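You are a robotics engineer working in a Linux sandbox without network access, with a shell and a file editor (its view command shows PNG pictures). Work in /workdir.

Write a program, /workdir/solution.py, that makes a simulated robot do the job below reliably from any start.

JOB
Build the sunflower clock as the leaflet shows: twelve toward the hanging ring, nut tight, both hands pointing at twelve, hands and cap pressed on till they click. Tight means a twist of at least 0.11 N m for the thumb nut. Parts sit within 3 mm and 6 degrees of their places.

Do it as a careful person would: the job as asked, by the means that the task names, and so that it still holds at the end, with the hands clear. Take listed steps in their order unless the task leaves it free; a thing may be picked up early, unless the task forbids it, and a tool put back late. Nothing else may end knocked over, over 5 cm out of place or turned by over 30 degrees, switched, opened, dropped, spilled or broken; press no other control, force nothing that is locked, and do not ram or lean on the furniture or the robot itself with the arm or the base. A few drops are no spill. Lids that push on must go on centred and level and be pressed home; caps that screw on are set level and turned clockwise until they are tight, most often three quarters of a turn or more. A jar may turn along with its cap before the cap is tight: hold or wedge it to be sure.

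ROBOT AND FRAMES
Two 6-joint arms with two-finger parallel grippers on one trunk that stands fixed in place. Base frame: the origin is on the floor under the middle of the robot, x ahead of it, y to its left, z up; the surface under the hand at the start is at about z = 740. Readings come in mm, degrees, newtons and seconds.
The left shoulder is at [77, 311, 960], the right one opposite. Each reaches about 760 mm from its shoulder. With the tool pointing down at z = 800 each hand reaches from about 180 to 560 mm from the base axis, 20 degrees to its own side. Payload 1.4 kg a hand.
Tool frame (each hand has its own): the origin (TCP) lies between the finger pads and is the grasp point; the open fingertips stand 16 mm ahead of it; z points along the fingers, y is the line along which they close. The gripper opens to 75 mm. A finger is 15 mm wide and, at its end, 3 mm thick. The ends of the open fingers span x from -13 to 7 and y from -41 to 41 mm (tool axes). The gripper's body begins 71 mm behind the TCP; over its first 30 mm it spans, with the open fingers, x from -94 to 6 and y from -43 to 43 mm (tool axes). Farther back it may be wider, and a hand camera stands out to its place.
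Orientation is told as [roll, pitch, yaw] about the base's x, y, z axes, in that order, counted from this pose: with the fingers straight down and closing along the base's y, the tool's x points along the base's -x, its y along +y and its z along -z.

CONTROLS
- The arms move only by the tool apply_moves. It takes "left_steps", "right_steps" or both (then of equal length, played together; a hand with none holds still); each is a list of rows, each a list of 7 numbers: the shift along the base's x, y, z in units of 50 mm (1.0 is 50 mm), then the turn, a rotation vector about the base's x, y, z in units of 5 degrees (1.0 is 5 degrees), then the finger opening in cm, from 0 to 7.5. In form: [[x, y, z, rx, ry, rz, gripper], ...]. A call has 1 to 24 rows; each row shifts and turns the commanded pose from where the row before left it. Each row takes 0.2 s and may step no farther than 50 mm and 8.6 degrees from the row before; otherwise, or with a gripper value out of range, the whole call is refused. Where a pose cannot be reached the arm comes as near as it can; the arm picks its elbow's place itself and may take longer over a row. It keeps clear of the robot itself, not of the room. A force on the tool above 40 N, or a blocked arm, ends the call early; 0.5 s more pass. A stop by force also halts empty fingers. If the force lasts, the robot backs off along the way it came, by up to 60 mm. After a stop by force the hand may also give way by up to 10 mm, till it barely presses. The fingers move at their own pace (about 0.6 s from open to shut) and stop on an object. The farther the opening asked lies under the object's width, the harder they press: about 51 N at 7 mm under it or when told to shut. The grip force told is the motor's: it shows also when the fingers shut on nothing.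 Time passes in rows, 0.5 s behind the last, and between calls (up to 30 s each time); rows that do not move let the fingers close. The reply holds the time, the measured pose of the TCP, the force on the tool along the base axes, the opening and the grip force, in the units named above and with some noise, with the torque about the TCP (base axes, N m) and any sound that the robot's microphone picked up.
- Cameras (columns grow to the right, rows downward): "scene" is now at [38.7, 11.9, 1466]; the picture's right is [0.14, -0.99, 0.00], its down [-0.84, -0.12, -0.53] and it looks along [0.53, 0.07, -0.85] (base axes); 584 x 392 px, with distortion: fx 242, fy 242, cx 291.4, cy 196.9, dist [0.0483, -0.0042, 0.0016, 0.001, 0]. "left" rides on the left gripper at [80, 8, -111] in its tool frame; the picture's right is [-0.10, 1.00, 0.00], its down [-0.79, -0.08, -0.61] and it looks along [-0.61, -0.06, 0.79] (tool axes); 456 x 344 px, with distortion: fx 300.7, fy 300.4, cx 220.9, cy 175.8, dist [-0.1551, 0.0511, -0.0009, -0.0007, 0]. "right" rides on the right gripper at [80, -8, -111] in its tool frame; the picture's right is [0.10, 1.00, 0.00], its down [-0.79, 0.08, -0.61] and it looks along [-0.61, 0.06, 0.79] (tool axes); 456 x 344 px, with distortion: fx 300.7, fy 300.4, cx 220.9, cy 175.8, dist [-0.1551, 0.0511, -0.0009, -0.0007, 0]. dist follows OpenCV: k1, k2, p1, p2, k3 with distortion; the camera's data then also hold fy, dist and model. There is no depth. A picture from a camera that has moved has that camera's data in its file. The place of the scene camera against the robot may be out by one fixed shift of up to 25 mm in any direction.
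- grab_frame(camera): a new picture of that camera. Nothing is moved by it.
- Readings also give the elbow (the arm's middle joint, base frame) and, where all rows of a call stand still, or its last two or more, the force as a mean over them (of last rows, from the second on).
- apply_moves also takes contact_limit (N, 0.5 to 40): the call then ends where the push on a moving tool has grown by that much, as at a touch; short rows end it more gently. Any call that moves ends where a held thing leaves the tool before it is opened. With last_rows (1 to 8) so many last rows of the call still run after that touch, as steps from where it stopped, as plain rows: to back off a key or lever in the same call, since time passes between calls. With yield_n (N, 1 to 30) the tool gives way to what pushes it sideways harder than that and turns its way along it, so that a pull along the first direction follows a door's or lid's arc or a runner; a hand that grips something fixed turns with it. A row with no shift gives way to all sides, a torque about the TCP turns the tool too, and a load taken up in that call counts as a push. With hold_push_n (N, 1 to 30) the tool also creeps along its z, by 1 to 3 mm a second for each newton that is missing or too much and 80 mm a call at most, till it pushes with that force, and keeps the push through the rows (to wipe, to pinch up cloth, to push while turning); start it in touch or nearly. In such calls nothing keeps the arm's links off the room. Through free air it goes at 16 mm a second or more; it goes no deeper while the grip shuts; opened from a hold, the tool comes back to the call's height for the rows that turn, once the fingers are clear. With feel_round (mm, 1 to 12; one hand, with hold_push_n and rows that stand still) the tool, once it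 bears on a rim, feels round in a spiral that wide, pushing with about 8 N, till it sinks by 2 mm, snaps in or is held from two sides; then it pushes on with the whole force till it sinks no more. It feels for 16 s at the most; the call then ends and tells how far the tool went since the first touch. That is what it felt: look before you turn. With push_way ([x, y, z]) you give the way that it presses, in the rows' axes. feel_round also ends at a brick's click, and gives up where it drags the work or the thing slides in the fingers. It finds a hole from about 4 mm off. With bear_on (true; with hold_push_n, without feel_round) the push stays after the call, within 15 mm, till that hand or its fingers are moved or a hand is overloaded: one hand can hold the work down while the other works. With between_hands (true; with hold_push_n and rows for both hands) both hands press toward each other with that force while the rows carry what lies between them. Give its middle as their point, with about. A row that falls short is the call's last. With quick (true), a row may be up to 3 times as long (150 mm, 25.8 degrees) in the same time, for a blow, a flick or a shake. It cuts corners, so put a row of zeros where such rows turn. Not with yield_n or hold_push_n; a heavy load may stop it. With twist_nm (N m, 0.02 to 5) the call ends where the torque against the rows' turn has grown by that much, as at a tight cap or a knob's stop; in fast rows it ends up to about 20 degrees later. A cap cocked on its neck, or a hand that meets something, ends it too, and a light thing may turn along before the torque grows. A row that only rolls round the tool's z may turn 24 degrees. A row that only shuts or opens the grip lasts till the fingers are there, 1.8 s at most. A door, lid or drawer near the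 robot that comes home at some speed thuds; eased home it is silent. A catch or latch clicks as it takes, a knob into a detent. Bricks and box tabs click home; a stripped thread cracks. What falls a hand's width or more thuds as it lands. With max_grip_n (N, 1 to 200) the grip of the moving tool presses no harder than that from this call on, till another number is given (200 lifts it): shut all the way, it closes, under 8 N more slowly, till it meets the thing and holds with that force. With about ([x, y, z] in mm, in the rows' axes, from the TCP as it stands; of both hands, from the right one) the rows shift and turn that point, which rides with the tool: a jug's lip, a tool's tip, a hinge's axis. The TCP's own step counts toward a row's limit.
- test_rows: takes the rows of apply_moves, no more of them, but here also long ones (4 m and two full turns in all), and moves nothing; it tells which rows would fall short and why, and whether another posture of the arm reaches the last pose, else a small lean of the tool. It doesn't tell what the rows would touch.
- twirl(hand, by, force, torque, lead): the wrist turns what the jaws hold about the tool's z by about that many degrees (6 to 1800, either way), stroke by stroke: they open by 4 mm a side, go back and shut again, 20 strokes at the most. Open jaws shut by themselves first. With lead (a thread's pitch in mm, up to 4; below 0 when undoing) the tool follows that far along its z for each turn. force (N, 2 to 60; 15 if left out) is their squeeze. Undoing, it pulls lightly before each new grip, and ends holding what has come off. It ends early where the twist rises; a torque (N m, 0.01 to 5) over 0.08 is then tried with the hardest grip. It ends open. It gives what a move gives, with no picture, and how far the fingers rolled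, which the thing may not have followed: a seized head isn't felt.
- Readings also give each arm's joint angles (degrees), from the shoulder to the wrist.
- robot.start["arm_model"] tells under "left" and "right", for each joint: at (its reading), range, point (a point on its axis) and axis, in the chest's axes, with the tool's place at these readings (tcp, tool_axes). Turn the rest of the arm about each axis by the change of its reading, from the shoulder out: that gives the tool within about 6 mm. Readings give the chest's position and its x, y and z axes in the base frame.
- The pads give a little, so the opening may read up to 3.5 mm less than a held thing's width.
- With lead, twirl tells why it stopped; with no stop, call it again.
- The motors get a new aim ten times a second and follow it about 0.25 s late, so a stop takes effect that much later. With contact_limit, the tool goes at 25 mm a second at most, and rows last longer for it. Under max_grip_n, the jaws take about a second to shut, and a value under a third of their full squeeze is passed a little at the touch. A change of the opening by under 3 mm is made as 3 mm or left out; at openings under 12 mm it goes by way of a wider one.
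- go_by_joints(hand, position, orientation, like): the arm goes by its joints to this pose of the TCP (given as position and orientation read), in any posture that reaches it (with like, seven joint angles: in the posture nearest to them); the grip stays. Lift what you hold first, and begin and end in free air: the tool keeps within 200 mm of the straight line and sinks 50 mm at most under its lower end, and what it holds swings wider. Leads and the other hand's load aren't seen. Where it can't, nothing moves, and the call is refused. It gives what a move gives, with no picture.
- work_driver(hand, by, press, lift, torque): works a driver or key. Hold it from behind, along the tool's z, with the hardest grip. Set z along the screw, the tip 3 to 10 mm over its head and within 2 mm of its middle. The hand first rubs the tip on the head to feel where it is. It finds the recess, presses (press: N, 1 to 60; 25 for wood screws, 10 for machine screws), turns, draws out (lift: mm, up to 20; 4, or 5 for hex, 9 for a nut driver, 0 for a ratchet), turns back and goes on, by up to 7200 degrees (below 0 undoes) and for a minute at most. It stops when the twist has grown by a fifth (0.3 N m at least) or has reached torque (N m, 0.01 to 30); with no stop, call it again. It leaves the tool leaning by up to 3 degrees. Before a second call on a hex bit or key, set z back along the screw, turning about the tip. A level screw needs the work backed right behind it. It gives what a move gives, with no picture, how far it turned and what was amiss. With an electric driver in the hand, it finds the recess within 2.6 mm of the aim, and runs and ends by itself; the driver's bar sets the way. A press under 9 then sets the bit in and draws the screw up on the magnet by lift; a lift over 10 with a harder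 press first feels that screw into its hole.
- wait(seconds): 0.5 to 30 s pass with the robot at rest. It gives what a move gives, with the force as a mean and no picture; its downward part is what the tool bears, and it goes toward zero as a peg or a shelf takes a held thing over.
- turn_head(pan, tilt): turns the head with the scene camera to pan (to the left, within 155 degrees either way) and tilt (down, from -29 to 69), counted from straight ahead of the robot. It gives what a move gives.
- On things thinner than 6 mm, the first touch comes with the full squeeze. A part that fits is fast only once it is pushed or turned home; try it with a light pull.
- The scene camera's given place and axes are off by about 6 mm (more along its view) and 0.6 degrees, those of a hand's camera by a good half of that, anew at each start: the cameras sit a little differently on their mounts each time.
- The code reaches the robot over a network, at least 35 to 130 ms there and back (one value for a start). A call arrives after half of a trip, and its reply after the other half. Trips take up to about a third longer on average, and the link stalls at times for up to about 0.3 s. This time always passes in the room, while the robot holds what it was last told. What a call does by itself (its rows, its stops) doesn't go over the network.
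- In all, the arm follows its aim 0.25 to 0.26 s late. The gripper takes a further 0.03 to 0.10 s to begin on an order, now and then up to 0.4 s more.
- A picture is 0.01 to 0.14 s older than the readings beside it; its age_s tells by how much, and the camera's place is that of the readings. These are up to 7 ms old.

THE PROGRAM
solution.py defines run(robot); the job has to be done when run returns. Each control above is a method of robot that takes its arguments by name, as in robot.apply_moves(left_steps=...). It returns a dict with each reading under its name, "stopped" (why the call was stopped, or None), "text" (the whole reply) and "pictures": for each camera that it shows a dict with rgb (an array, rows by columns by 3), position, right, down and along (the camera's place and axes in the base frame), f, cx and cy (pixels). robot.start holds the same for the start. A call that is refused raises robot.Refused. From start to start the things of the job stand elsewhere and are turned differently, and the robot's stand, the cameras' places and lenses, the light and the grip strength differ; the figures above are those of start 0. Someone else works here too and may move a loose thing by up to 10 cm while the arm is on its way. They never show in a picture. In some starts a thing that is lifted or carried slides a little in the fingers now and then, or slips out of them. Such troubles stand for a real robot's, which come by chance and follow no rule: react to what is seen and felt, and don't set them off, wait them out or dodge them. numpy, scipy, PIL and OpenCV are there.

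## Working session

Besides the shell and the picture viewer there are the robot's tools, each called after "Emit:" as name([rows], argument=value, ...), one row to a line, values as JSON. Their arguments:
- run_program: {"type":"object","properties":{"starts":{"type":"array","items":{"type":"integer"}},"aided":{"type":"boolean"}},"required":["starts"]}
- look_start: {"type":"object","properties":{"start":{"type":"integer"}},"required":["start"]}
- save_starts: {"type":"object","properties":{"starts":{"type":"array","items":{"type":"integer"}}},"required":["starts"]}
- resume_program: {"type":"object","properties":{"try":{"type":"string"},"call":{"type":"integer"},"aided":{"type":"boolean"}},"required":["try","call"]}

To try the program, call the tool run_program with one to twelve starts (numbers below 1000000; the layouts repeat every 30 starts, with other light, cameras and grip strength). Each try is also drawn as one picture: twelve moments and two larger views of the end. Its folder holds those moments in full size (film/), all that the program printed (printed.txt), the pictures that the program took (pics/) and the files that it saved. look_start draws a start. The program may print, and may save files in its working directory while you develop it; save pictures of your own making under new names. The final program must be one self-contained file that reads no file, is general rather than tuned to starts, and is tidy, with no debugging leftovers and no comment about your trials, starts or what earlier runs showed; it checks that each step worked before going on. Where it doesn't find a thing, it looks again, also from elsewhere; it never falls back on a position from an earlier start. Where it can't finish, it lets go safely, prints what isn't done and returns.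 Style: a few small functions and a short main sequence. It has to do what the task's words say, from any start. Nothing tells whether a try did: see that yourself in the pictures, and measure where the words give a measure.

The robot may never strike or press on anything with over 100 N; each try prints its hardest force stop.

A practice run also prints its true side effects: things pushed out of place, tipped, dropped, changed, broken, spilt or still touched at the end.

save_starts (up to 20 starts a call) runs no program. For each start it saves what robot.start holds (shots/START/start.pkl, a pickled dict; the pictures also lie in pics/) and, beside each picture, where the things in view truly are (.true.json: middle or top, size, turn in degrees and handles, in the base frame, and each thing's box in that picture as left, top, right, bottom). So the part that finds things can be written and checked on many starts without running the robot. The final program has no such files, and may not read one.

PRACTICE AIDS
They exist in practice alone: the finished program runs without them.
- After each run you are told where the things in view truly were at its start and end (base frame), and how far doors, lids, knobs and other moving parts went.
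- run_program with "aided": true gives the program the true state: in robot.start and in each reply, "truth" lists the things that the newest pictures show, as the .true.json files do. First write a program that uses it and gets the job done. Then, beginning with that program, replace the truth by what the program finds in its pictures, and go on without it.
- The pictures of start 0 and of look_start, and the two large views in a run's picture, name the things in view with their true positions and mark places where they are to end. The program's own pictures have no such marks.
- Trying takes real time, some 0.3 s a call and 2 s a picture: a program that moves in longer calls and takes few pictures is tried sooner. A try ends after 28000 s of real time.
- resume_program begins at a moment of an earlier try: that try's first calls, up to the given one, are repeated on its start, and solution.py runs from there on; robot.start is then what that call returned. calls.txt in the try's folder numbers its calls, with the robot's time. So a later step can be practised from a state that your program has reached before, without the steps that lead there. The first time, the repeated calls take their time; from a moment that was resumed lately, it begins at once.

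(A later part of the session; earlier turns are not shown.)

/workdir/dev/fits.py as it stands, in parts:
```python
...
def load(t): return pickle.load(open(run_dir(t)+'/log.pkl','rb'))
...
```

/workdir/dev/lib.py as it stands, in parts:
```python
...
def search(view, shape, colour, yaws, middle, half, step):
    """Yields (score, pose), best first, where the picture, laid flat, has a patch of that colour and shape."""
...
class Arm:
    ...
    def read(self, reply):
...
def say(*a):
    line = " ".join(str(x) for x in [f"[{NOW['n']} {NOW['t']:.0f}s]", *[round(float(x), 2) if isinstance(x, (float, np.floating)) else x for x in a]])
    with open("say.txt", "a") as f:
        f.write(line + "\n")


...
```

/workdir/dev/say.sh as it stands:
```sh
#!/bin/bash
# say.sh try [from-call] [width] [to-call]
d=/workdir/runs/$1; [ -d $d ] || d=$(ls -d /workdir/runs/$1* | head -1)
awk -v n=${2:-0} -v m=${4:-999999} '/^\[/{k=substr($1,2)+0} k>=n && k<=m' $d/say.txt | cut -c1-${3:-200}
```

```bash
cd /workdir/dev && ./say.sh 036_start44 409 220 435; python3 - <<'E'
import pickle,numpy as np
np.set_printoptions(precision=2,suppress=True,linewidth=200)
d=pickle.load(open('../runs/036_start44/log.pkl','rb'))
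for n,name,kw,r,a in d['log']:
    if 408<=n<=430:
        print(n,name,round(r.get('t',0),1), {k:(len(v) if isinstance(v,list) else v) for k,v in kw.items()})
        if 'truth' in r and name=='grab_frame':
            c=[t for t in r['truth'] if t['name']=='clock back']
            if c:
                c=c[0]; 
                import math
                o=np.array(c['centre'][:2])-12*np.array([math.cos(math.radians(c['yaw']+90)),math.sin(math.radians(c['yaw']+90))])
                print('    clock',c['centre'],c['yaw'],c['tilt'],[round(float(np.linalg.norm(np.array(t['centre'][:2])-o)),1) for t in r['truth'] if t['name']=='wooden petal'])
E
```

```text
[409 536s]   clock [444.5   9.  775.6   2. ] d [-0.2 -0.4  1.6 -0.2  0.  -0.1] tilt 0.26 share 0.85 true [456.0, 12.0, 794.0] -88.0 tilt 0
[409 536s]   seated True petal [ 0.3  0.5 -0.1 -0.3 -0.2 -0. ] share 1.0 TRUE [-0.2  0.4  0. ] yaw -0 tilt 0
[409 536s] set_petal 
[409 536s] shift_clock  [444.3  10.  773.  112. ]
[412 542s]   clock [444.6  11.  773.    1.9] d [ 0.2  2.  -2.6 -0.5  0.4 -0. ] tilt 0.6 share 0.94 true [456.0, 12.0, 794.0] -88.0 tilt 0
[412 542s]   errors [ 0.1  0.1  0.   0.3 -0.2  2.4  0.9 -0.1 -1.3] clock [444.8  11.2 773.    1.9] tilt 0.5
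[412 542s]   located clock back[444.8  11.2 773.    1.9] tilt 0.5 true [456.0, 12.0, 794.0] -88.0 tilt 0
[412 542s]   -> set L tool[444.9  12.3 800.8 -88. ] lean 10 to[444.3  10.  773.  112. ]
[414 545s]   clock [442.8   9.1 772.5   1.8] d [-2.  -2.1 -0.5 -0.  -0.  -0.1] tilt 0.51 share 0.88 true [456.0, 12.0, 794.0] -88.0 tilt 0
[414 545s]   sight clock back[442.8   9.1 772.5   1.8] 0.88
[415 546s]      edge [ -1.3   -1.93 -23.4 ] 0.0 z 9.74 sh 0.88 lag [-0.1  1.4 -0.1 -0.6 -0.8  0.8] F [-3.3  2.8  1. ]
[416 547s]      edge [-1.17 -0.57  0.  ] 0.0 z 9.27 sh 0.88 lag [-0.1  1.4 -0.   0.6 -0.4  0.9] F [-4.   1.9  0.8]
[417 548s]   picked at [ 1.  -0.6  9.5] w 15.7 F [-4.   3.4  2.6]
[421 558s]    push 0 False z -0.6 lag [-0.1 -0.1 -0.   0.1 -0.3  0.1] F [ 1.5 -0.9 -0.4]
[424 561s]   clock [450.2  16.5 774.7 111.2] d [ 1.  -1.9  2.2  1.4  0.9 -0.4] tilt 0.42 share 0.88 true [445.0, 30.0, 794.0] 21.0 tilt 0
[424 561s] fetch  petal[716.6 436.5 746.9   0.4] [452.1 101.5 774.9  88.7]
[427 566s]   located petal[714.6 427.1 747.6   0.4] tilt 0.4 true [711.0, 429.0, 754.0] 0.0 tilt 0
[427 566s]   -> move L tool[667.8 426.7 763.8   0. ] lean 40 to[550.  381.6 749.   90. ]
[427 566s] lift  petal[714.6 427.1 747.6   0.4] L [ 667.8  426.7  763.8 -180. ]
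[429 569s]   sight petal[715.  427.6 750.1   0.6] 1.0
[430 570s]      edge [ 2.08 -1.33 -9.64] 0.0 z -4.97 sh 1.0 lag [-0.1  1.6 -0.1 -1.2 -0.7  0.5] F [-2.6 -0.4  1.6]
[431 571s]      edge [-1.21 -1.87 -9.34] 0.0 z -15.47 sh 1.0 lag [-0.1  1.5 -0.1 -0.8 -0.5  0.5] F [-1.8 -0.6  1.7]
[432 572s]      edge [ 0  0 -5] 0.0 z -17.15 sh 1.0 lag [-0.1  1.9  0.  -1.1 -0.4  0.5] F [-2.7 -1.   2.1]
[433 573s]      edge [ 0  0 -5] 0.0 z -21.64 sh 1.0 lag [-0.   1.9 -0.  -1.  -0.4  0.5] F [-2.4 -0.4  2.1]
[434 574s]      edge [ 0  0 -5] 0.0 z -22.48 sh 1.0 lag [ 0.   2.3  0.  -0.8 -0.4  0.5] F [-1.9 -1.1  3. ]
[435 575s]      edge [ 0  0 -5] 0.0 z -22.92 sh 1.0 lag [ 0.   2.7 -0.  -0.6 -0.4  0.5] F [-5.6 -1.4  6.4]
408 apply_moves 535.8 {'left_steps': 6}
409 grab_frame 0 {'camera': 'left'}
    clock [456.0, 12.0, 794.0] -88.0 0 [83.6, 84.9, 85.2, 495.5, 85.1, 85.1, 84.8, 598.3]
410 apply_moves 541.6 {'left_steps': 24}
411 go_by_joints 542.4 {'hand': 'left', 'position': 3, 'orientation': 3, 'like': 7}
412 grab_frame 0 {'camera': 'left'}
    clock [456.0, 12.0, 794.0] -88.0 0 [83.6, 84.9, 85.2, 495.5, 85.1, 85.1, 84.8, 598.3]
413 apply_moves 544.7 {'left_steps': 7}
414 grab_frame 0 {'camera': 'left'}
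    clock [456.0, 12.0, 794.0] -88.0 0 [83.6, 84.9, 85.2, 495.5, 85.1, 85.1, 84.8, 598.3]
415 apply_moves 545.9 {'left_steps': 2}
416 apply_moves 546.9 {'left_steps': 2}
417 apply_moves 548.1 {'left_steps': 2}
418 apply_moves 553.5 {'left_steps': 24}
419 apply_moves 555.2 {'left_steps': 6}
420 apply_moves 556.6 {'left_steps': 4}
421 apply_moves 557.8 {'left_steps': 3}
422 apply_moves 558.8 {'left_steps': 2}
423 apply_moves 560.8 {'left_steps': 7}
424 grab_frame 0 {'camera': 'left'}
    clock [445.0, 30.0, 794.0] 21.0 0 [89.9, 90.3, 89.8, 486.6, 88.7, 89.1, 89.5, 589.5]
425 apply_moves 565.5 {'left_steps': 19}
426 go_by_joints 566.3 {'hand': 'left', 'position': 3, 'orientation': 3, 'like': 7}
427 grab_frame 0 {'camera': 'left'}
    clock [445.0, 30.0, 794.0] 21.0 0 [89.9, 90.3, 89.8, 486.6, 88.7, 89.1, 89.5, 589.5]
428 apply_moves 569.1 {'left_steps': 8}
429 grab_frame 0 {'camera': 'left'}
    clock [445.0, 30.0, 794.0] 21.0 0 [89.9, 90.3, 89.8, 486.6, 88.7, 89.1, 89.5, 589.5]
430 apply_moves 570.2 {'left_steps': 2}
```

```bash
cd /workdir/dev && cat > slid.py <<'E'
"""petal radii (truth) before and after each shift_clock"""
import pickle,numpy as np,sys,glob,math,re
np.set_printoptions(precision=1,suppress=True,linewidth=200)
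def radii(r):
    c=[t for t in r.get('truth',[]) if t['name']=='clock back']
    if not c: return None
    c=c[0]
    o=np.array(c['centre'][:2])-12*np.array([math.cos(math.radians(c['yaw']+90)),math.sin(math.radians(c['yaw']+90))])
    rr=[float(np.linalg.norm(np.array(t['centre'][:2])-o))-85 for t in r['truth'] if t['name']=='wooden petal' and t['centre'][2]>775]
    return np.array([x for x in rr if x<15]),c['yaw'],o
for pat in sys.argv[1:]:
  for d in sorted(glob.glob(f'../runs/{pat}*')):
    try: D=pickle.load(open(d+'/log.pkl','rb'))
    except Exception: continue
    log={n:(name,kw,r) for n,name,kw,r,a in D['log']}
    marks=[m for m in D['marks']]
    for i,m in enumerate(marks):
        if m[1]=='shift_clock':
            n0=m[0]; n1=marks[i+1][0]
            pics=[n for n in range(n0,n1+1) if n in log and log[n][0]=='grab_frame' and radii(log[n][2])]
            if len(pics)<2: continue
            a,b=radii(log[pics[0]][2]),radii(log[pics[-1]][2])
            if len(a[0])==0: continue
            txt=[l for l in open(d+'/say.txt') if 'picked at' in l and n0<=int(l[1:].split()[0])<=n1]
            print(d[8:],n0,'turn %.0f shift %.0f'%(b[1]-a[1],np.linalg.norm(b[2]-a[2])),a[0],'->',b[0], txt and txt[0].split('picked at')[1].strip()[:30])
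E
python3 slid.py 032 035 036
```

```text
032_start0 517 turn 108 shift 9 [ 0.3  0.2 -0.3  1.3 -0.5  0.3] -> [ 0.4  1.   0.7  2.9 -0.2 -0.2] [-1.  -0.  10.7] w 15.9 F [-3.
032_start1 494 turn 254 shift 5 [-1.9 -0.6 -0.4  0.2 -0.8] -> [5.  5.4 4.6 5.1 3.9] [ 0.7 -0.8 14.2] w 15.8 F [-4.
032_start1 543 turn -90 shift 4 [ 5.  -0.4  5.4  4.6  5.1  3.9] -> [5.2 4.  4.8 4.8 5.1 4.1] [ 1.2  0.  12.2] w 15.8 F [-1.
032_start5 506 turn 109 shift 8 [ 0.7 -0.3 -1.3  1.1 -1.8 -0.1] -> [4.5 4.4 4.9 5.1 5.5 4.6] [0.9 0.5 9.1] w 15.8 F [-3.8  
032_start6 303 turn 108 shift 9 [-0.5  0.3 -0.9 -0.8  0.1 -1. ] -> [ 1.2  0.4  1.3 -0.6  0.  -0.2] [ 0.4  1.1 10.9] w 15.8 F [ 6.
032_start7 570 turn 256 shift 9 [-0.9 -1.   0.7 -0.5 -0.4] -> [5.  5.4 4.6 5.1 1.9] [-0.6  0.4 12.7] w 15.6 F [-5.
032_start7 632 turn -91 shift 7 [ 5.  -0.4  5.4  4.6  4.3  1.9] -> [4.6 4.8 4.5 4.7 3.9 5.1] [ 1.7  1.  12.6] w 15.6 F [-4.
032_start8 377 turn 255 shift 5 [ 0.2  0.9  1.4  0.3 -1.9] -> [4.8 4.8 4.  3.8 4.9] [ 0.7 -0.7  9.9] w 15.7 F [ 1.
035_start1 406 turn 108 shift 5 [ 0.2 -0.2  0.4 -0.4 -0.8  0.1] -> [ 0.5  0.1  0.9 -0.5 -1.1  0.1] [-1.2  1.2 13.8] w 15.8 F [-2.
035_start12 384 turn 109 shift 5 [-0.3  2.  -0.4  0.6 -0.1 -0.9] -> [ 1.2  2.  -0.1 -0.  -0.7 -1.7] [ 1.8  0.1 10.8] w 16.0 F [ 3.
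035_start14 448 turn 108 shift 8 [ 0.6 -0.1 -0.7 -0.3 -0.3 -0.3] -> [ 0.3 -0.  -1.2 -0.5  0.5 -0.1] [ 0.3 -0.2 13. ] w 16.0 F [-1.
035_start17 399 turn 107 shift 17 [ 0.6 -0.3  1.3 -0.6 -1.4 -0.2] -> [4.8 4.2 4.8 4.4 5.  5.3] [-1.2 -0.7 11.5] w 15.8 F [-3.
035_start19 347 turn 109 shift 3 [-1.4  1.2 -2.   0.5  1.3 -0.2] -> [4.2 4.4 4.9 2.6 4.7 5.2] [-0.3 -0.5 11.5] w 15.8 F [-0.
035_start20 331 turn 253 shift 8 [-0.6 -1.3  0.6 -1.2 -0.6] -> [4.3 4.7 4.4 4.3 3. ] [ 2.4 -1.3 12.9] w 15.9 F [ 5.
035_start20 405 turn -88 shift 5 [4.3 4.7 4.4 4.1 3.  1.7] -> [5.7 4.6 4.6 4.8 3.9 3.8] [ 1.1  0.5 13.5] w 15.5 F [-4.
035_start21 439 turn 109 shift 11 [-0.1 -0.4 -0.3 -0.3  0.4 -0.6] -> [4.3 4.9 4.8 2.6 4.7 4.5] [ 0.7  1.3 11.2] w 15.9 F [-1.
035_start23 347 turn 254 shift 9 [-1.4  0.3 -1.5 -0.6 -0.2] -> [-1.8  0.6 -1.  -0.9  0.3] [ 0.6  1.  13. ] w 15.8 F [-2.
035_start23 416 turn -90 shift 7 [-1.8  0.6 -1.  -0.9  0.3 -0.2] -> [-0.4  0.1 -0.   0.1  0.6  0.6] [-0.5 -0.1 12.6] w 15.8 F [-1.
035_start29 401 turn 107 shift 2 [ 0.8  3.8 -0.9  0.2 -1.3  0.1] -> [ 1.3  4.4  1.2  0.4 -1.2  1.9] [ 0.   1.2 11.8] w 15.7 F [-5.
035_start3 303 turn 256 shift 7 [-0.3 -1.6  3.2  0.8  0.6] -> [-0.2 -0.9  2.6  0.9  1.2] [-0.7  0.1 13. ] w 15.8 F [-8.
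035_start3 370 turn -92 shift 4 [-1.  -0.9  0.2  2.6  0.9  1.2] -> [-0.3 -0.3  1.   2.8  1.   1.7] [ 0.5  0.3 11.3] w 15.8 F [-4.
035_start4 362 turn 256 shift 7 [-1.6  0.3 -0.2  0.1 -1.4] -> [-0.2  0.7  0.9 -0.2 -1.1] [ 0.1  0.4 12.9] w 15.6 F [-0.
035_start4 436 turn -90 shift 3 [-0.5  0.3  1.6 -0.3 -0.5  3.2] -> [ 1.4  1.7  2.4 -0.3  0.3  2.9] [0.8 0.3 9.8] w 15.6 F [ 3.6 -
035_start6 379 turn 108 shift 4 [-1.2  0.7  0.4 -0.5 -0.3 -0.4] -> [-1.   1.7  0.4  0.3 -0.8  0.7] [ 0.  -0.9 11.9] w 15.8 F [-4.
036_start32 430 turn 108 shift 5 [ 0.1  1.2  0.9 -0.1 -0.3  0. ] -> [ 0.1  1.1  0.8  0.3 -0.8 -0.2] [-0.4 -0.1  9.8] w 15.8 F [-1.
036_start34 365 turn 253 shift 10 [ 2.8  0.5 -0.2  1.3 -0.8] -> [ 1.7  0.5  0.1  0.8 -0.1] [-1.4 -0.4  8.8] w 15.8 F [-8.
036_start34 439 turn -87 shift 6 [ 1.5  0.9 -1.1  1.6 -0.2  1.6] -> [ 2.6  1.   0.5  1.3 -0.   2.4] [-0.3  0.4  9.3] w 15.7 F [-3.
036_start37 388 turn 254 shift 8 [-0.3 -1.3 -0.1 -0.3  0.6] -> [ 0.5 -0.5 -0.3  0.3  1.6] [-1.6 -1.   9.5] w 16.0 F [-1.
036_start37 453 turn -88 shift 3 [-0.5 -0.5 -1.2 -0.3  0.9  1.6] -> [ 0.5 -0.4 -1.7 -0.2  1.2  2. ] [ 0.9 -0.4  9.4] w 15.8 F [-4.
036_start42 393 turn 108 shift 3 [-0.5  1.7 -0.7 -0.3  1.3  0.7] -> [ 0.2  1.9 -0.2 -0.6  1.   0.4] [-0.8  1.   9.4] w 16.0 F [-5.
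036_start43 399 turn 109 shift 5 [-0.1 -0.9 -1.   0.1  0.5  0.7] -> [4.4 4.2 4.9 4.7 4.8 5.2] [ 0.4 -0.9  9. ] w 15.8 F [-3.
036_start44 409 turn 109 shift 9 [-1.4 -0.1  0.2  0.1  0.1 -0.2] -> [4.9 5.3 4.8 3.7 4.1 4.5] [ 1.  -0.6  9.5] w 15.7 F [-4.
036_start46 358 turn 107 shift 6 [-0.1 -0.   0.2 -0.3  0.1 -0.2] -> [2.1 1.8 0.8 0.3 0.2 0.5] [-1.5  0.1  9.4] w 15.6 F [-2.
036_start47 382 turn 108 shift 3 [-0.9  0.5  0.2 -0.3 -1.3  0.7] -> [4.7 4.2 4.8 5.  4.3 5.3] [-0.7  0.2  9.2] w 15.9 F [-3.
036_start49 472 turn 111 shift 6 [-1.6 -0.1 -2.   0.1 -1.1 -0.3] -> [4.9 4.3 4.8 3.3 4.7 5.2] [-0.8  0.1 10. ] w 15.9 F [-5.
036_start49 1393 turn 98 shift 3 [-1.5  0.9 -0.4  3.1  3.5  1.5 -1.9] -> [ 0.8  1.3  1.   2.3  2.7  2.5 -0.7] [-0.3  0.4 10.1] w 15.9 F [-3.
036_start51 483 turn 110 shift 2 [-0.3 -0.8 -0.3 -0.1  1.4 -0.7] -> [4.7 4.6 5.  4.3 4.3 4.3] [-0.2  3.2  8.5] w 15.9 F [-3.
036_start53 339 turn 251 shift 11 [ 0.4 -0.  -0.1 -0.6 -1.2] -> [5.2 4.8 4.8 4.1 5.1] [ 0.6 -0.4  9.6] w 16.0 F [-7.
036_start53 409 turn -88 shift 15 [ 5.2  4.8  4.8  4.1  5.1 -1.9] -> [4.5 4.7 4.9 4.8 5.4 1.1] [3.5 1.  9. ] w 16.0 F [-5.   
036_start53 1404 turn 109 shift 28 [-0.1 -0.8  1.2  0.4 -1.1 -1.7] -> [ 0.5 -1.4  0.8  1.  -1.6 -1. ] [-0.3  1.4  9.8] w 16.0 F [0.4
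036_start59 477 turn 111 shift 5 [ 0.6  0.7 -1.   0.3 -0.7 -0. ] -> [5.  4.6 4.7 3.6 2.  3.9] [1.3 0.2 9.3] w 15.8 F [-5.5  
```

```bash
cd /workdir/dev && cat > slid2.py <<'E'
import pickle,numpy as np,sys,glob,math,re
np.set_printoptions(precision=1,suppress=True,linewidth=220)
for spec in sys.argv[1:]:
    name,n0=spec.split(':'); n0=int(n0)
    D=pickle.load(open(f'../runs/{name}/log.pkl','rb'))
    marks=[m[0] for m in D['marks'] if m[0]>n0]
    pick=[int(l[1:].split()[0]) for l in open(f'../runs/{name}/say.txt') if 'picked at' in l and int(l[1:].split()[0])>n0][0]
    print(spec)
    for n,nm,kw,r,a in D['log']:
        if pick<=n<marks[0] and nm=='apply_moves':
            s='left' if 'left_steps' in kw else 'right'
            rows=np.array(kw[s+'_steps'])
            print(' ',n,s[0],'t %.1f'%r['t'],len(rows),'maxturn %.1f'%(abs(rows[:,5]).max()*5),'pos',np.array(r[s+'_position']),'ori',np.array(r[s+'_orientation']),'F',np.array(r[s+'_wrist_force']),'T',r[s+'_ft_torque'],'w',r[s+'_width'],r[s+'_finger_force'])
E
python3 slid2.py 036_start44:409 036_start43:399 036_start47:382 036_start32:430 036_start42:393 036_start46:358 035_start14:448
```

```text
036_start44:409
  417 l t 548.1 2 maxturn 0.0 pos [444.9   6.8 799.9] ori [ -0.6 -11.  -90.4] F [-4.   3.4  2.6] T [-0.14, -0.49, -0.04] w 15.7 54.1
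  418 l t 553.5 24 maxturn 6.0 pos [448.9  14.7 800.5] ori [ -0.2 -12.7   9.5] F [ 7.1 -4.2 -3.2] T [0.09, 0.02, -0.24] w 15.7 54.2
  419 l t 555.2 6 maxturn 2.8 pos [446.7  15.1 800.5] ori [ -0.3 -12.3  18.6] F [ 8.5 -5.6 -0.7] T [0.23, 0.19, -0.23] w 15.7 53.6
  420 l t 556.6 4 maxturn 1.4 pos [444.6  12.8 800.4] ori [ -0.4 -12.3  19.1] F [11.4 -4.2 -0.6] T [0.18, 0.3, -0.27] w 15.7 53.9
  421 l t 557.8 3 maxturn 0.5 pos [445.6  14.4 799.8] ori [ -0.2 -12.4  19.2] F [ 1.5 -0.9 -0.4] T [0.12, 0.28, -0.04] w 15.7 54.1
  422 l t 558.8 2 maxturn 0.0 pos [445.5  14.3 799.8] ori [ -0.2 -12.5  19.2] F [ 0.4  0.6 -1. ] T [0.0, -0.01, -0.01] w 29.7 0.0
  423 l t 560.8 7 maxturn 0.0 pos [445.4  14.9 858.8] ori [ -0.1 -12.4  19.1] F [-0.3 -0.9 -2.8] T [-0.02, -0.06, -0.01] w 29.7 0.1
036_start43:399
  406 l t 514.0 2 maxturn 0.0 pos [444.2  13.9 800.3] ori [ -1.1 -12.4 -85.1] F [-3.9  2.7  3.4] T [-0.15, -0.49, -0.05] w 15.8 53.1
  407 l t 519.5 24 maxturn 6.0 pos [443.4   8.3 801.6] ori [ -2.5 -10.3  14.9] F [ 5.8 -6.3 -1.3] T [-0.21, -0.1, -0.27] w 15.8 52.9
  408 l t 521.3 6 maxturn 2.8 pos [443.5   8.1 801.6] ori [-2.6 -9.9 24.5] F [ 1.7 -2.5 -2.9] T [-0.06, -0.08, -0.17] w 15.8 52.4
  409 l t 522.5 3 maxturn 1.0 pos [442.6   7.4 800.6] ori [-2.6 -9.8 24.5] F [ 0.3 -0.3 -1.3] T [0.03, 0.09, -0.12] w 15.8 53.2
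  410 l t 523.7 2 maxturn 0.0 pos [442.6   7.5 800.6] ori [-2.6 -9.8 24.5] F [ 0.3  0.8 -0.1] T [0.01, 0.01, 0.01] w 29.8 0.0
  411 l t 525.7 7 maxturn 0.0 pos [442.6   7.7 859.1] ori [-2.4 -9.8 24.4] F [ 0.2 -0.3 -3.1] T [-0.06, -0.06, 0.02] w 29.8 0.0
036_start47:382
  393 l t 489.8 2 maxturn 0.0 pos [454.2  12.  799.5] ori [ -1.   -9.7 -88.4] F [-3.9  3.5  3. ] T [-0.15, -0.17, -0.07] w 15.9 56.0
  394 l t 495.1 24 maxturn 5.9 pos [448.5  11.3 800.5] ori [-0.5 -8.9 10.3] F [ 6.6 -5.5 -0.6] T [-0.03, 0.07, -0.32] w 15.9 55.9
  395 l t 496.9 6 maxturn 2.8 pos [448.3   9.5 800.4] ori [-0.6 -8.7 20.3] F [ 5.1 -5.1 -2.9] T [-0.08, -0.1, -0.28] w 15.6 55.6
  396 l t 498.1 3 maxturn 1.2 pos [447.4   8.9 800. ] ori [-0.6 -8.6 20.2] F [-0.2  0.2  0. ] T [0.02, 0.07, -0.1] w 15.6 55.9
  397 l t 499.2 2 maxturn 0.0 pos [447.5   8.8 800. ] ori [-0.6 -8.6 20.1] F [-3.2  1.5  0.1] T [-0.04, -0.03, 0.01] w 29.7 0.1
  398 l t 501.2 7 maxturn 0.0 pos [447.8   9.  859. ] ori [-0.7 -8.7 20.2] F [ 0.2 -0.1 -2.7] T [-0.04, -0.07, 0.02] w 29.7 0.0
036_start32:430
  438 l t 498.9 2 maxturn 0.0 pos [445.1   9.5 802.1] ori [  0.1 -11.6 -89.6] F [-1.5  0.4  2.8] T [0.06, -0.25, -0.07] w 15.8 53.9
  439 l t 504.2 24 maxturn 5.9 pos [440.8   7.4 804. ] ori [ -2.  -12.   10.6] F [ 7.8 -3.  -2. ] T [-0.05, 0.14, -0.31] w 15.8 53.6
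  440 l t 506.0 6 maxturn 2.8 pos [440.2   8.  803.8] ori [ -2.1 -11.8  19.1] F [ 6.6 -4.8 -2. ] T [0.12, -0.01, -0.35] w 15.6 54.2
  441 l t 507.1 3 maxturn 1.5 pos [439.4   7.9 803.1] ori [ -2.  -11.7  19. ] F [-0.2 -0.8 -0.5] T [0.06, 0.12, -0.09] w 15.6 54.4
  442 l t 508.3 2 maxturn 0.0 pos [439.2   7.7 803.1] ori [ -2.  -11.7  18.9] F [ 0.1 -0.9  0.3] T [-0.01, -0.01, -0.02] w 29.7 0.0
  443 l t 510.3 7 maxturn 0.0 pos [439.5   8.8 862.6] ori [ -1.9 -11.7  18.9] F [ 0.   0.6 -3.7] T [-0.01, -0.06, 0.04] w 29.7 0.1
036_start42:393
  404 l t 501.0 2 maxturn 0.0 pos [447.9  14.8 798.7] ori [ -2.2 -11.2 -87.1] F [-5.9  5.   1.6] T [-0.01, -0.38, -0.04] w 16.0 51.3
  405 l t 506.5 24 maxturn 6.0 pos [449.6  12.6 800.6] ori [ -1.7 -10.   12.8] F [ 4.9 -4.8  2.5] T [0.13, -0.2, -0.36] w 15.8 50.6
  406 l t 508.3 6 maxturn 2.8 pos [449.7  13.8 800.5] ori [ -1.6 -10.   21.5] F [ 4.6 -2.9 -1.3] T [0.13, -0.03, -0.24] w 15.8 51.4
  407 l t 509.5 3 maxturn 1.3 pos [449.6  13.6 799.8] ori [ -1.5 -10.1  21.4] F [ 4.2 -2.8  0.8] T [0.2, 0.19, -0.06] w 15.8 51.3
  408 l t 511.1 2 maxturn 0.0 pos [449.2  13.2 799.7] ori [ -1.5 -10.1  21.3] F [0.2 0.4 0.3] T [-0.01, 0.02, 0.03] w 29.8 0.2
  409 l t 513.2 7 maxturn 0.0 pos [447.8  15.1 857.1] ori [ -1.3 -10.   21.3] F [-0.7  1.4 -2.7] T [-0.02, -0.07, 0.01] w 29.8 0.1
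036_start46:358
  369 l t 423.1 2 maxturn 0.0 pos [454.8   5.6 801.3] ori [  1.7  -9.4 -91. ] F [-2.5  2.3  2.7] T [-0.19, -0.19, -0.1] w 15.6 52.9
  370 l t 428.5 24 maxturn 5.9 pos [448.9   2.4 802.3] ori [  0.  -11.5   8.7] F [ 8.1 -5.6 -1.3] T [-0.09, 0.06, -0.31] w 15.6 52.3
  371 l t 430.3 6 maxturn 2.8 pos [447.8   2.4 802.1] ori [ -0.4 -11.2  17.7] F [ 6.8 -6.4 -1.6] T [0.06, -0.06, -0.26] w 15.6 53.0
  372 l t 431.4 3 maxturn 1.3 pos [446.8   1.3 801.4] ori [ -0.4 -11.2  17.5] F [-2.   1.6 -0.1] T [0.01, 0.03, -0.07] w 15.6 52.6
  373 l t 432.4 2 maxturn 0.0 pos [446.9   1.5 801.5] ori [ -0.4 -11.2  17.5] F [-2.8  2.4 -0.7] T [0.03, -0.07, 0.01] w 29.9 0.2
  374 l t 434.4 7 maxturn 0.0 pos [447.8   2.5 866. ] ori [ -0.5 -11.2  17.6] F [-0.3  0.4 -2.4] T [-0.04, -0.11, 0.01] w 29.9 0.1
035_start14:448
  457 l t 610.3 2 maxturn 0.0 pos [446.4   3.6 803.5] ori [ -0.7 -10.9 -91.8] F [-1.3  0.8  3.6] T [0.02, -0.08, -0.11] w 16.0 53.8
  458 l t 615.8 24 maxturn 6.0 pos [442.5  11.8 804.5] ori [ -0.1 -11.9   7.8] F [ 6.6 -5.8  0.4] T [-0.08, -0.19, -0.36] w 16.0 53.5
  459 l t 617.6 6 maxturn 2.8 pos [442.1  13.  804.2] ori [ -0.2 -12.   16.7] F [ 4.4 -3.1 -1.5] T [0.08, -0.17, -0.26] w 16.0 53.9
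  460 l t 618.8 3 maxturn 1.3 pos [441.6  12.5 803.7] ori [ -0.1 -12.   16.7] F [ 0.  -0.9  0. ] T [0.1, 0.14, -0.05] w 15.6 53.5
  461 l t 620.1 2 maxturn 0.0 pos [441.7  12.8 803.7] ori [ -0.1 -12.   16.7] F [ 0.7 -1.   1.2] T [0.0, -0.06, 0.04] w 29.6 0.1
  462 l t 622.1 7 maxturn 0.0 pos [442.2  13.7 863.9] ori [ -0.1 -12.   16.7] F [-0.9  0.5 -3. ] T [-0.04, -0.07, -0.01] w 29.6 0.2
```

```bash
cd /workdir/dev && cat > slid3.py <<'E'
"""petal radii (truth) at the step marks from the face on"""
import pickle,numpy as np,sys,glob,math,re
np.set_printoptions(precision=1,suppress=True,linewidth=200)
def radii(r):
    c=[t for t in r.get('truth',[]) if t['name']=='clock back']
    if not c: return None
    c=c[0]
    o=np.array(c['centre'][:2])-12*np.array([math.cos(math.radians(c['yaw']+90)),math.sin(math.radians(c['yaw']+90))])
    ps=[np.array(t['centre'][:2])-o for t in r['truth'] if t['name']=='wooden petal' and t['centre'][2]>775]
    out=np.full(8,np.nan)
    for p in ps:
        k=int(((math.degrees(math.atan2(p[1],p[0]))-c['yaw']-90)%360)//45)
        if np.linalg.norm(p)<100: out[k]=np.linalg.norm(p)-85
    return out,c['yaw'],o
for pat in sys.argv[1:]:
  for d in sorted(glob.glob(f'../runs/{pat}*')):
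    try: D=pickle.load(open(d+'/log.pkl','rb'))
    except Exception: continue
    pics=[(n,radii(r)) for n,name,kw,r,a in D['log'] if name=='grab_frame' and radii(r)]
    for m in D['marks']:
        if m[1] in('set_face','tighten_nut','end'):
            p=[x for x in pics if x[0]<=m[0] and np.isfinite(x[1][0]).sum()>=6]
            if p: print(d[8:],m[1].ljust(11),p[-1][0],p[-1][1][0],p[-1][1][1],p[-1][1][2])
E
python3 slid3.py 035_start1 035_start4 035_start6 036_start32 036_start37 036_start46
```

```text
035_start1 set_face    531 [ 1.   0.5  0.1  0.9  0.1 -0.5 -1.1 -1.9] 22.0 [453.5  15.9]
035_start1 tighten_nut 644 [ 1.7  0.5  0.1 -1.1 -1.3 -1.5 -1.1 -1.8] 22.0 [453.5  15.9]
035_start1 end         1070 [ 1.  -0.5  0.1 -1.1 -1.3 -0.5 -0.4 -0.8] 22.0 [455.5  14.9]
035_start12 end         516 [ nan  0.2  1.3 -0.1 -1.  -0.   0.1 -0.6] 20.0 [450.1  17.7]
035_start14 end         737 [ nan -0.9  1.2 -0.1 -0.2  0.4 -0.3  0.6] 19.0 [441.9  15.7]
035_start17 set_face    525 [-1.9  4.2  4.8  4.8  5.3  5.   4.4 -0.6] 20.0 [436.1   7.7]
035_start17 tighten_nut 622 [-1.9  4.2  4.1  3.8  3.3  5.   4.4 -0.5] 20.0 [436.1   7.7]
035_start17 end         2366 [-1.3  3.   3.2  2.8  1.9  2.2  3.8 -0.5] 19.0 [439.9   4.7]
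035_start19 end         460 [ nan  4.4  4.2  4.9  4.5  4.7  2.6 -0.7] 21.0 [439.3  16.8]
035_start4 end         856 [ nan  0.3 -0.5  0.9  2.6  3.8  0.6 -1.8] 77.0 [446.7  11.3]
035_start6 set_face    513 [-1.3 -1.   1.7  0.7  0.4 -0.8  0.3 -0.5] 19.0 [448.9  18.7]
035_start6 tighten_nut 626 [-0.4 -0.9  1.2 -1.3 -0.2 -0.8  0.4  1.6] 19.0 [449.9  18.7]
035_start6 end         921 [-0.4  0.1  1.2 -1.2 -0.9 -0.8  0.3  1.6] 19.0 [452.9  17.7]
036_start32 set_face    556 [ 1.   0.1  1.1  0.8 -0.2 -0.8  0.3  0.6] 19.0 [441.9  15.7]
036_start32 tighten_nut 661 [ 2.3  1.   2.6  0.9 -1.6 -0.8 -1.8 -0.4] 19.0 [441.9  15.7]
036_start32 end         1114 [ 0.9 -0.1  1.7  0.8 -0.7 -0.5 -1.5 -0.2] 18.0 [441.7  16.6]
036_start37 set_face    587 [-0.6  1.2  0.5 -1.2  1.  -1.7 -0.2 -2.1] 79.0 [447.8  14.7]
036_start37 tighten_nut 721 [-0.6  0.3 -0.7 -1.2  1.  -1.7 -0.2 -1.5] 79.0 [447.8  14.7]
036_start37 end         1099 [-1.8 -0.1 -0.1 -0.7  1.8 -1.2 -0.4 -1.7] 78.0 [449.7  14.5]
036_start46 set_face    496 [-0.5  1.1  1.2  0.8  0.5  0.2  0.3 -0.5] 19.0 [448.9   8.7]
036_start46 tighten_nut 606 [-1.9  1.1  1.8  0.9 -0.8 -1.8 -0.3 -1.4] 19.0 [448.9   9.7]
036_start46 end         945 [-1.9 -0.   1.7  0.8 -1.4 -1.5 -0.1 -1.3] 18.0 [455.7   8.6]
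```

```bash
cd /workdir/dev && python3 - <<'E'
import re,glob,numpy as np
np.set_printoptions(precision=1,suppress=True,linewidth=200)
rows=[]
for f in sorted(glob.glob('../runs/03[56]*/say.txt')):
    L=open(f).read().split('\n')
    for i,l in enumerate(L):
        if 'seated' in l and 'petal' in l and any('] mount' in x for x in L[max(0,i-3):i]):
            m=re.search(r'petal \[(.*?)\] share (\S+) TRUE \[(.*?)\]',l)
            if not m: continue
            e=np.array(m[1].split(),float); t=np.array(m[3].split(),float)
            pl=[x for x in L[:i] if '-> set' in x][-1]
            lean=int(re.search(r'lean (\d+)',pl)[1])
            rows.append((f[8:19],l.split()[0],e[0],t[0],lean,pl.split('-> set')[1][:2]))
e=np.array([r[2] for r in rows]);t=np.array([r[3] for r in rows])
print(len(rows),'true',np.percentile(t,[1,5,25,50,75,95,99]),'seen',np.percentile(e,[1,5,25,50,75,95,99]),'diff',np.std(e-t),np.mean(e-t))
for r in rows:
    if r[2]>1.7 or r[3]>2.3: print(r)
import collections
for lean in sorted(set(r[4] for r in rows)):
    x=np.array([r[2] for r in rows if r[4]==lean]); print(lean,len(x),x.mean().round(2),x.std().round(2))
E
./say.sh 036_start44 535 200 552
```

```text
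109 true [-1.9 -1.5 -0.7 -0.1  0.4  1.6  2.8] seen [-2.  -1.5 -0.6  0.   0.4  1.4  2.1] diff 0.5724535398601144 -0.0018348623853211025
('036_start34', '[316', np.float64(1.3), np.float64(2.8), 10, ' L')
('036_start44', '[552', np.float64(2.0), np.float64(2.4), 10, ' L')
('036_start44', '[631', np.float64(-0.0), np.float64(3.1), 10, ' R')
('036_start49', '[1353', np.float64(2.1), np.float64(2.0), 10, ' R')
('036_start51', '[201', np.float64(3.0), np.float64(2.7), 10, ' R')
('036_start59', '[409', np.float64(2.0), np.float64(1.4), 11, ' L')
3 9 -0.22 0.59
4 1 0.7 0.0
8 1 -0.2 0.0
9 1 0.6 0.0
10 82 -0.05 0.85
11 5 0.24 1.34
12 1 0.1 0.0
14 1 1.2 0.0
16 4 -0.18 0.53
24 3 -1.0 0.86
25 1 0.6 0.0
[535 727s]      edge [ 0.1   2.53 -6.96] 0.0 z 11.55 sh 0.72 lag [ 0.1  1.2  0.1 -0.9  0.6  0.7] F [-1.6  0.1  2.4]
[537 729s]      edge [-0.7   0.01 -2.38] 0.0 z 8.59 sh 0.16 lag [ 0.   1.   0.1 -0.9 -0.4  0.6] F [-2.5  1.1  1. ]
[539 730s]      edge [-0.64 -0.19  0.  ] 0.0 z 8.28 sh 0.65 lag [-0.   1.1  0.1  0.8 -0.4  0.6] F [-0.4 -0.1  1.1]
[541 731s]      edge [-0.21  0.12 -2.  ] 0.0 z 7.8 sh 0.71 lag [-0.1  1.3  0.  -1.  -0.4  0.6] F [-1.9  1.1  1.7]
[543 732s]      edge [-0.34  0.22 -2.  ] 0.0 z 6.7 sh 0.67 lag [-0.   1.4  0.  -0.8 -0.4  0.6] F [-1.6  0.7  1.9]
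[545 733s]      edge [-1.14  0.76  0.  ] 0.0 z 5.57 sh 0.67 lag [-0.1  1.2  0.1  1.  -0.4  0.6] F [ 0.6 -0.1  1.9]
[547 735s]      edge [-0.81  0.51  0.  ] 0.0 z 3.19 sh 0.68 lag [-0.1  0.9  0.1  0.8 -0.5  0.6] F [-1.9  0.9  0.8]
[548 735s]   lower -> True
[549 736s] mount  L [78.5 32.5  0.  22.5]
[552 740s]   clock [449.3  17.3 774.3 111.1] d [-0.5 -1.1  1.1 -0.2  0.2  0.1] tilt 0.46 share 0.77 true [445.0, 30.0, 794.0] 21.0 tilt 0
[552 740s]   seated True petal [ 2.   0.4 -0.1 -0.1 -0.1 -0.2] share 1.0 TRUE [2.4 0.2 0. ] yaw -0 tilt 0
[552 740s] strays 
```

```bash
cd /workdir/dev && grep -n "left the tool" ../runs/03[2-6]*/say.txt | grep ">>" | cut -c1-260
```

```text
../runs/032_start3/say.txt:36:[55 78s]    >> apply_moves stopped in row 7 (right hand): the held thing left the tool; the commanded pose is now the measured one
../runs/032_start5/say.txt:48:[76 120s]    >> apply_moves stopped in row 6 (left hand): the held thing left the tool; the commanded pose is now the measured one
../runs/032_start6/say.txt:621:[1074 1729s]    >> apply_moves stopped in row 6 (left hand): the held thing left the tool; the commanded pose is now the measured one
../runs/032_start6/say.txt:632:[1093 1762s]    >> apply_moves stopped in row 7 (left hand): the held thing left the tool; the commanded pose is now the measured one
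../runs/032_start6/say.txt:642:[1110 1790s]    >> apply_moves stopped in row 6 (left hand): the held thing left the tool; the commanded pose is now the measured one
../runs/032_start6/say.txt:654:[1131 1824s]    >> apply_moves stopped in row 5 (left hand): the held thing left the tool; the commanded pose is now the measured one
../runs/032_start6/say.txt:670:[1163 1871s]    >> apply_moves stopped in row 6 (left hand): the held thing left the tool; the commanded pose is now the measured one
../runs/036_start43/say.txt:329:[437 570s]    >> apply_moves stopped in row 6 (left hand): the held thing left the tool; the commanded pose is now the measured one
../runs/036_start53/say.txt:334:[445 608s]    >> go_by_joints stopped (left hand): the held thing left the tool; the commanded pose is now the measured one
../runs/036_start53/say.txt:444:[576 795s]    >> apply_moves stopped in row 7 (right hand): the held thing left the tool; the commanded pose is now the measured one
../runs/036_start59/say.txt:486:[641 824s]    >> apply_moves stopped in row 7 (right hand): the held thing left the tool; the commanded pose is now the measured one
```

```bash
cd /workdir/dev && for s in 34 42 49; do echo == $s; grep -n "MISS\|Missed" ../runs/036_start$s/say.txt | cut -c1-150 | head -12; done; sed -n 150,200p shim.py
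```

```text
== 34
456:[594 788s]   MISSED in close_in no grip on the face was found
466:[610 817s]   MISSED in close_in no grip on the face was found
476:[626 846s]   MISSED in close_in no grip on the face was found
503:[655 885s]   MISSED in set_face the face did not go over the pin
533:[692 934s]   MISSED in set_face the face did not go over the pin
570:[736 990s]   MISSED in set_face the face did not go over the pin
== 42
400:[540 745s]   MISSED in close_in no grip on the petal was found
409:[558 781s]   MISSED in close_in no grip on the petal was found
459:[629 930s]   MISSED in close_in no grip on the petal was found
468:[645 957s]   MISSED in close_in no grip on the petal was found
477:[661 983s]   MISSED in close_in no grip on the petal was found
486:[677 1009s]   MISSED in close_in no grip on the petal was found
== 49
132:[198 256s]   MISSED in sight the petal is not where it was
183:[270 336s]   MISSED in locate the petal is not where it was
277:[397 503s]   MISSED in pick the fingers did not get down beside the petal
395:[587 744s]   MISSED in set_petal the petal was not found
410:[608 785s]   MISSED in locate the petal is not where it was
628:[958 1063s]   MISSED in insert the petal did not go in
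796:[1267 1276s]   MISSED in insert the petal did not go in
910:[1412 1430s]   MISSED in locate the petal is not where it was
921:[1440 1476s]   MISSED in locate the petal is not where it was
934:[1473 1534s]   MISSED in locate the petal is not where it was
1087:[1766 1778s]   MISSED in insert the petal did not go in
1101:[1806 1842s]   MISSED in locate the petal is not where it was
            if not getattr(e, "told", 0):
                say("  MISSED in", name, e)
                e.told = 1
            raise
        if after:
            after(r, pre, *a, **k)
        return r
    if ns:
        ns[name] = g
    else:
        setattr(owner, name, g)


_fit = fit


def fit(views, shape, guess, slack, reaches=(12, 8, 5, 3, 2, 2), axes=np.eye(4)):
    pose, share = _fit(views, shape, guess, slack, reaches, axes)
    FITS.append(dict(n=NOW["pic"], views=[(getattr(v, "number", None), v.pose.copy(), [(shape_name(s), p.copy()) for s, p in v.things]) for v in views],
                     shape=shape_name(shape), guess=guess.copy(), slack=slack, reaches=reaches, axes=axes, pose=pose, share=share))
    NOW["share"] = share
    return pose, share


_fit_round = fit_round


def fit_round(*a, **k):
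    r = _fit_round(*a, **k)
    NOW["share"] = r[1]
    FITS.append({**next(f for f in FITS[::-1] if f["pose"] is r[0]), "chosen": 1})
    return r


_view = View.__init__


def _view_init(self, *a, **k):
    _view(self, *a, **k)
    self.number = NOW["pic"]


View.__init__ = _view_init
_bench = Bench.__init__


def _bench_init(self, robot):
    _bench(self, robot)
    NOW["bench"] = self
```

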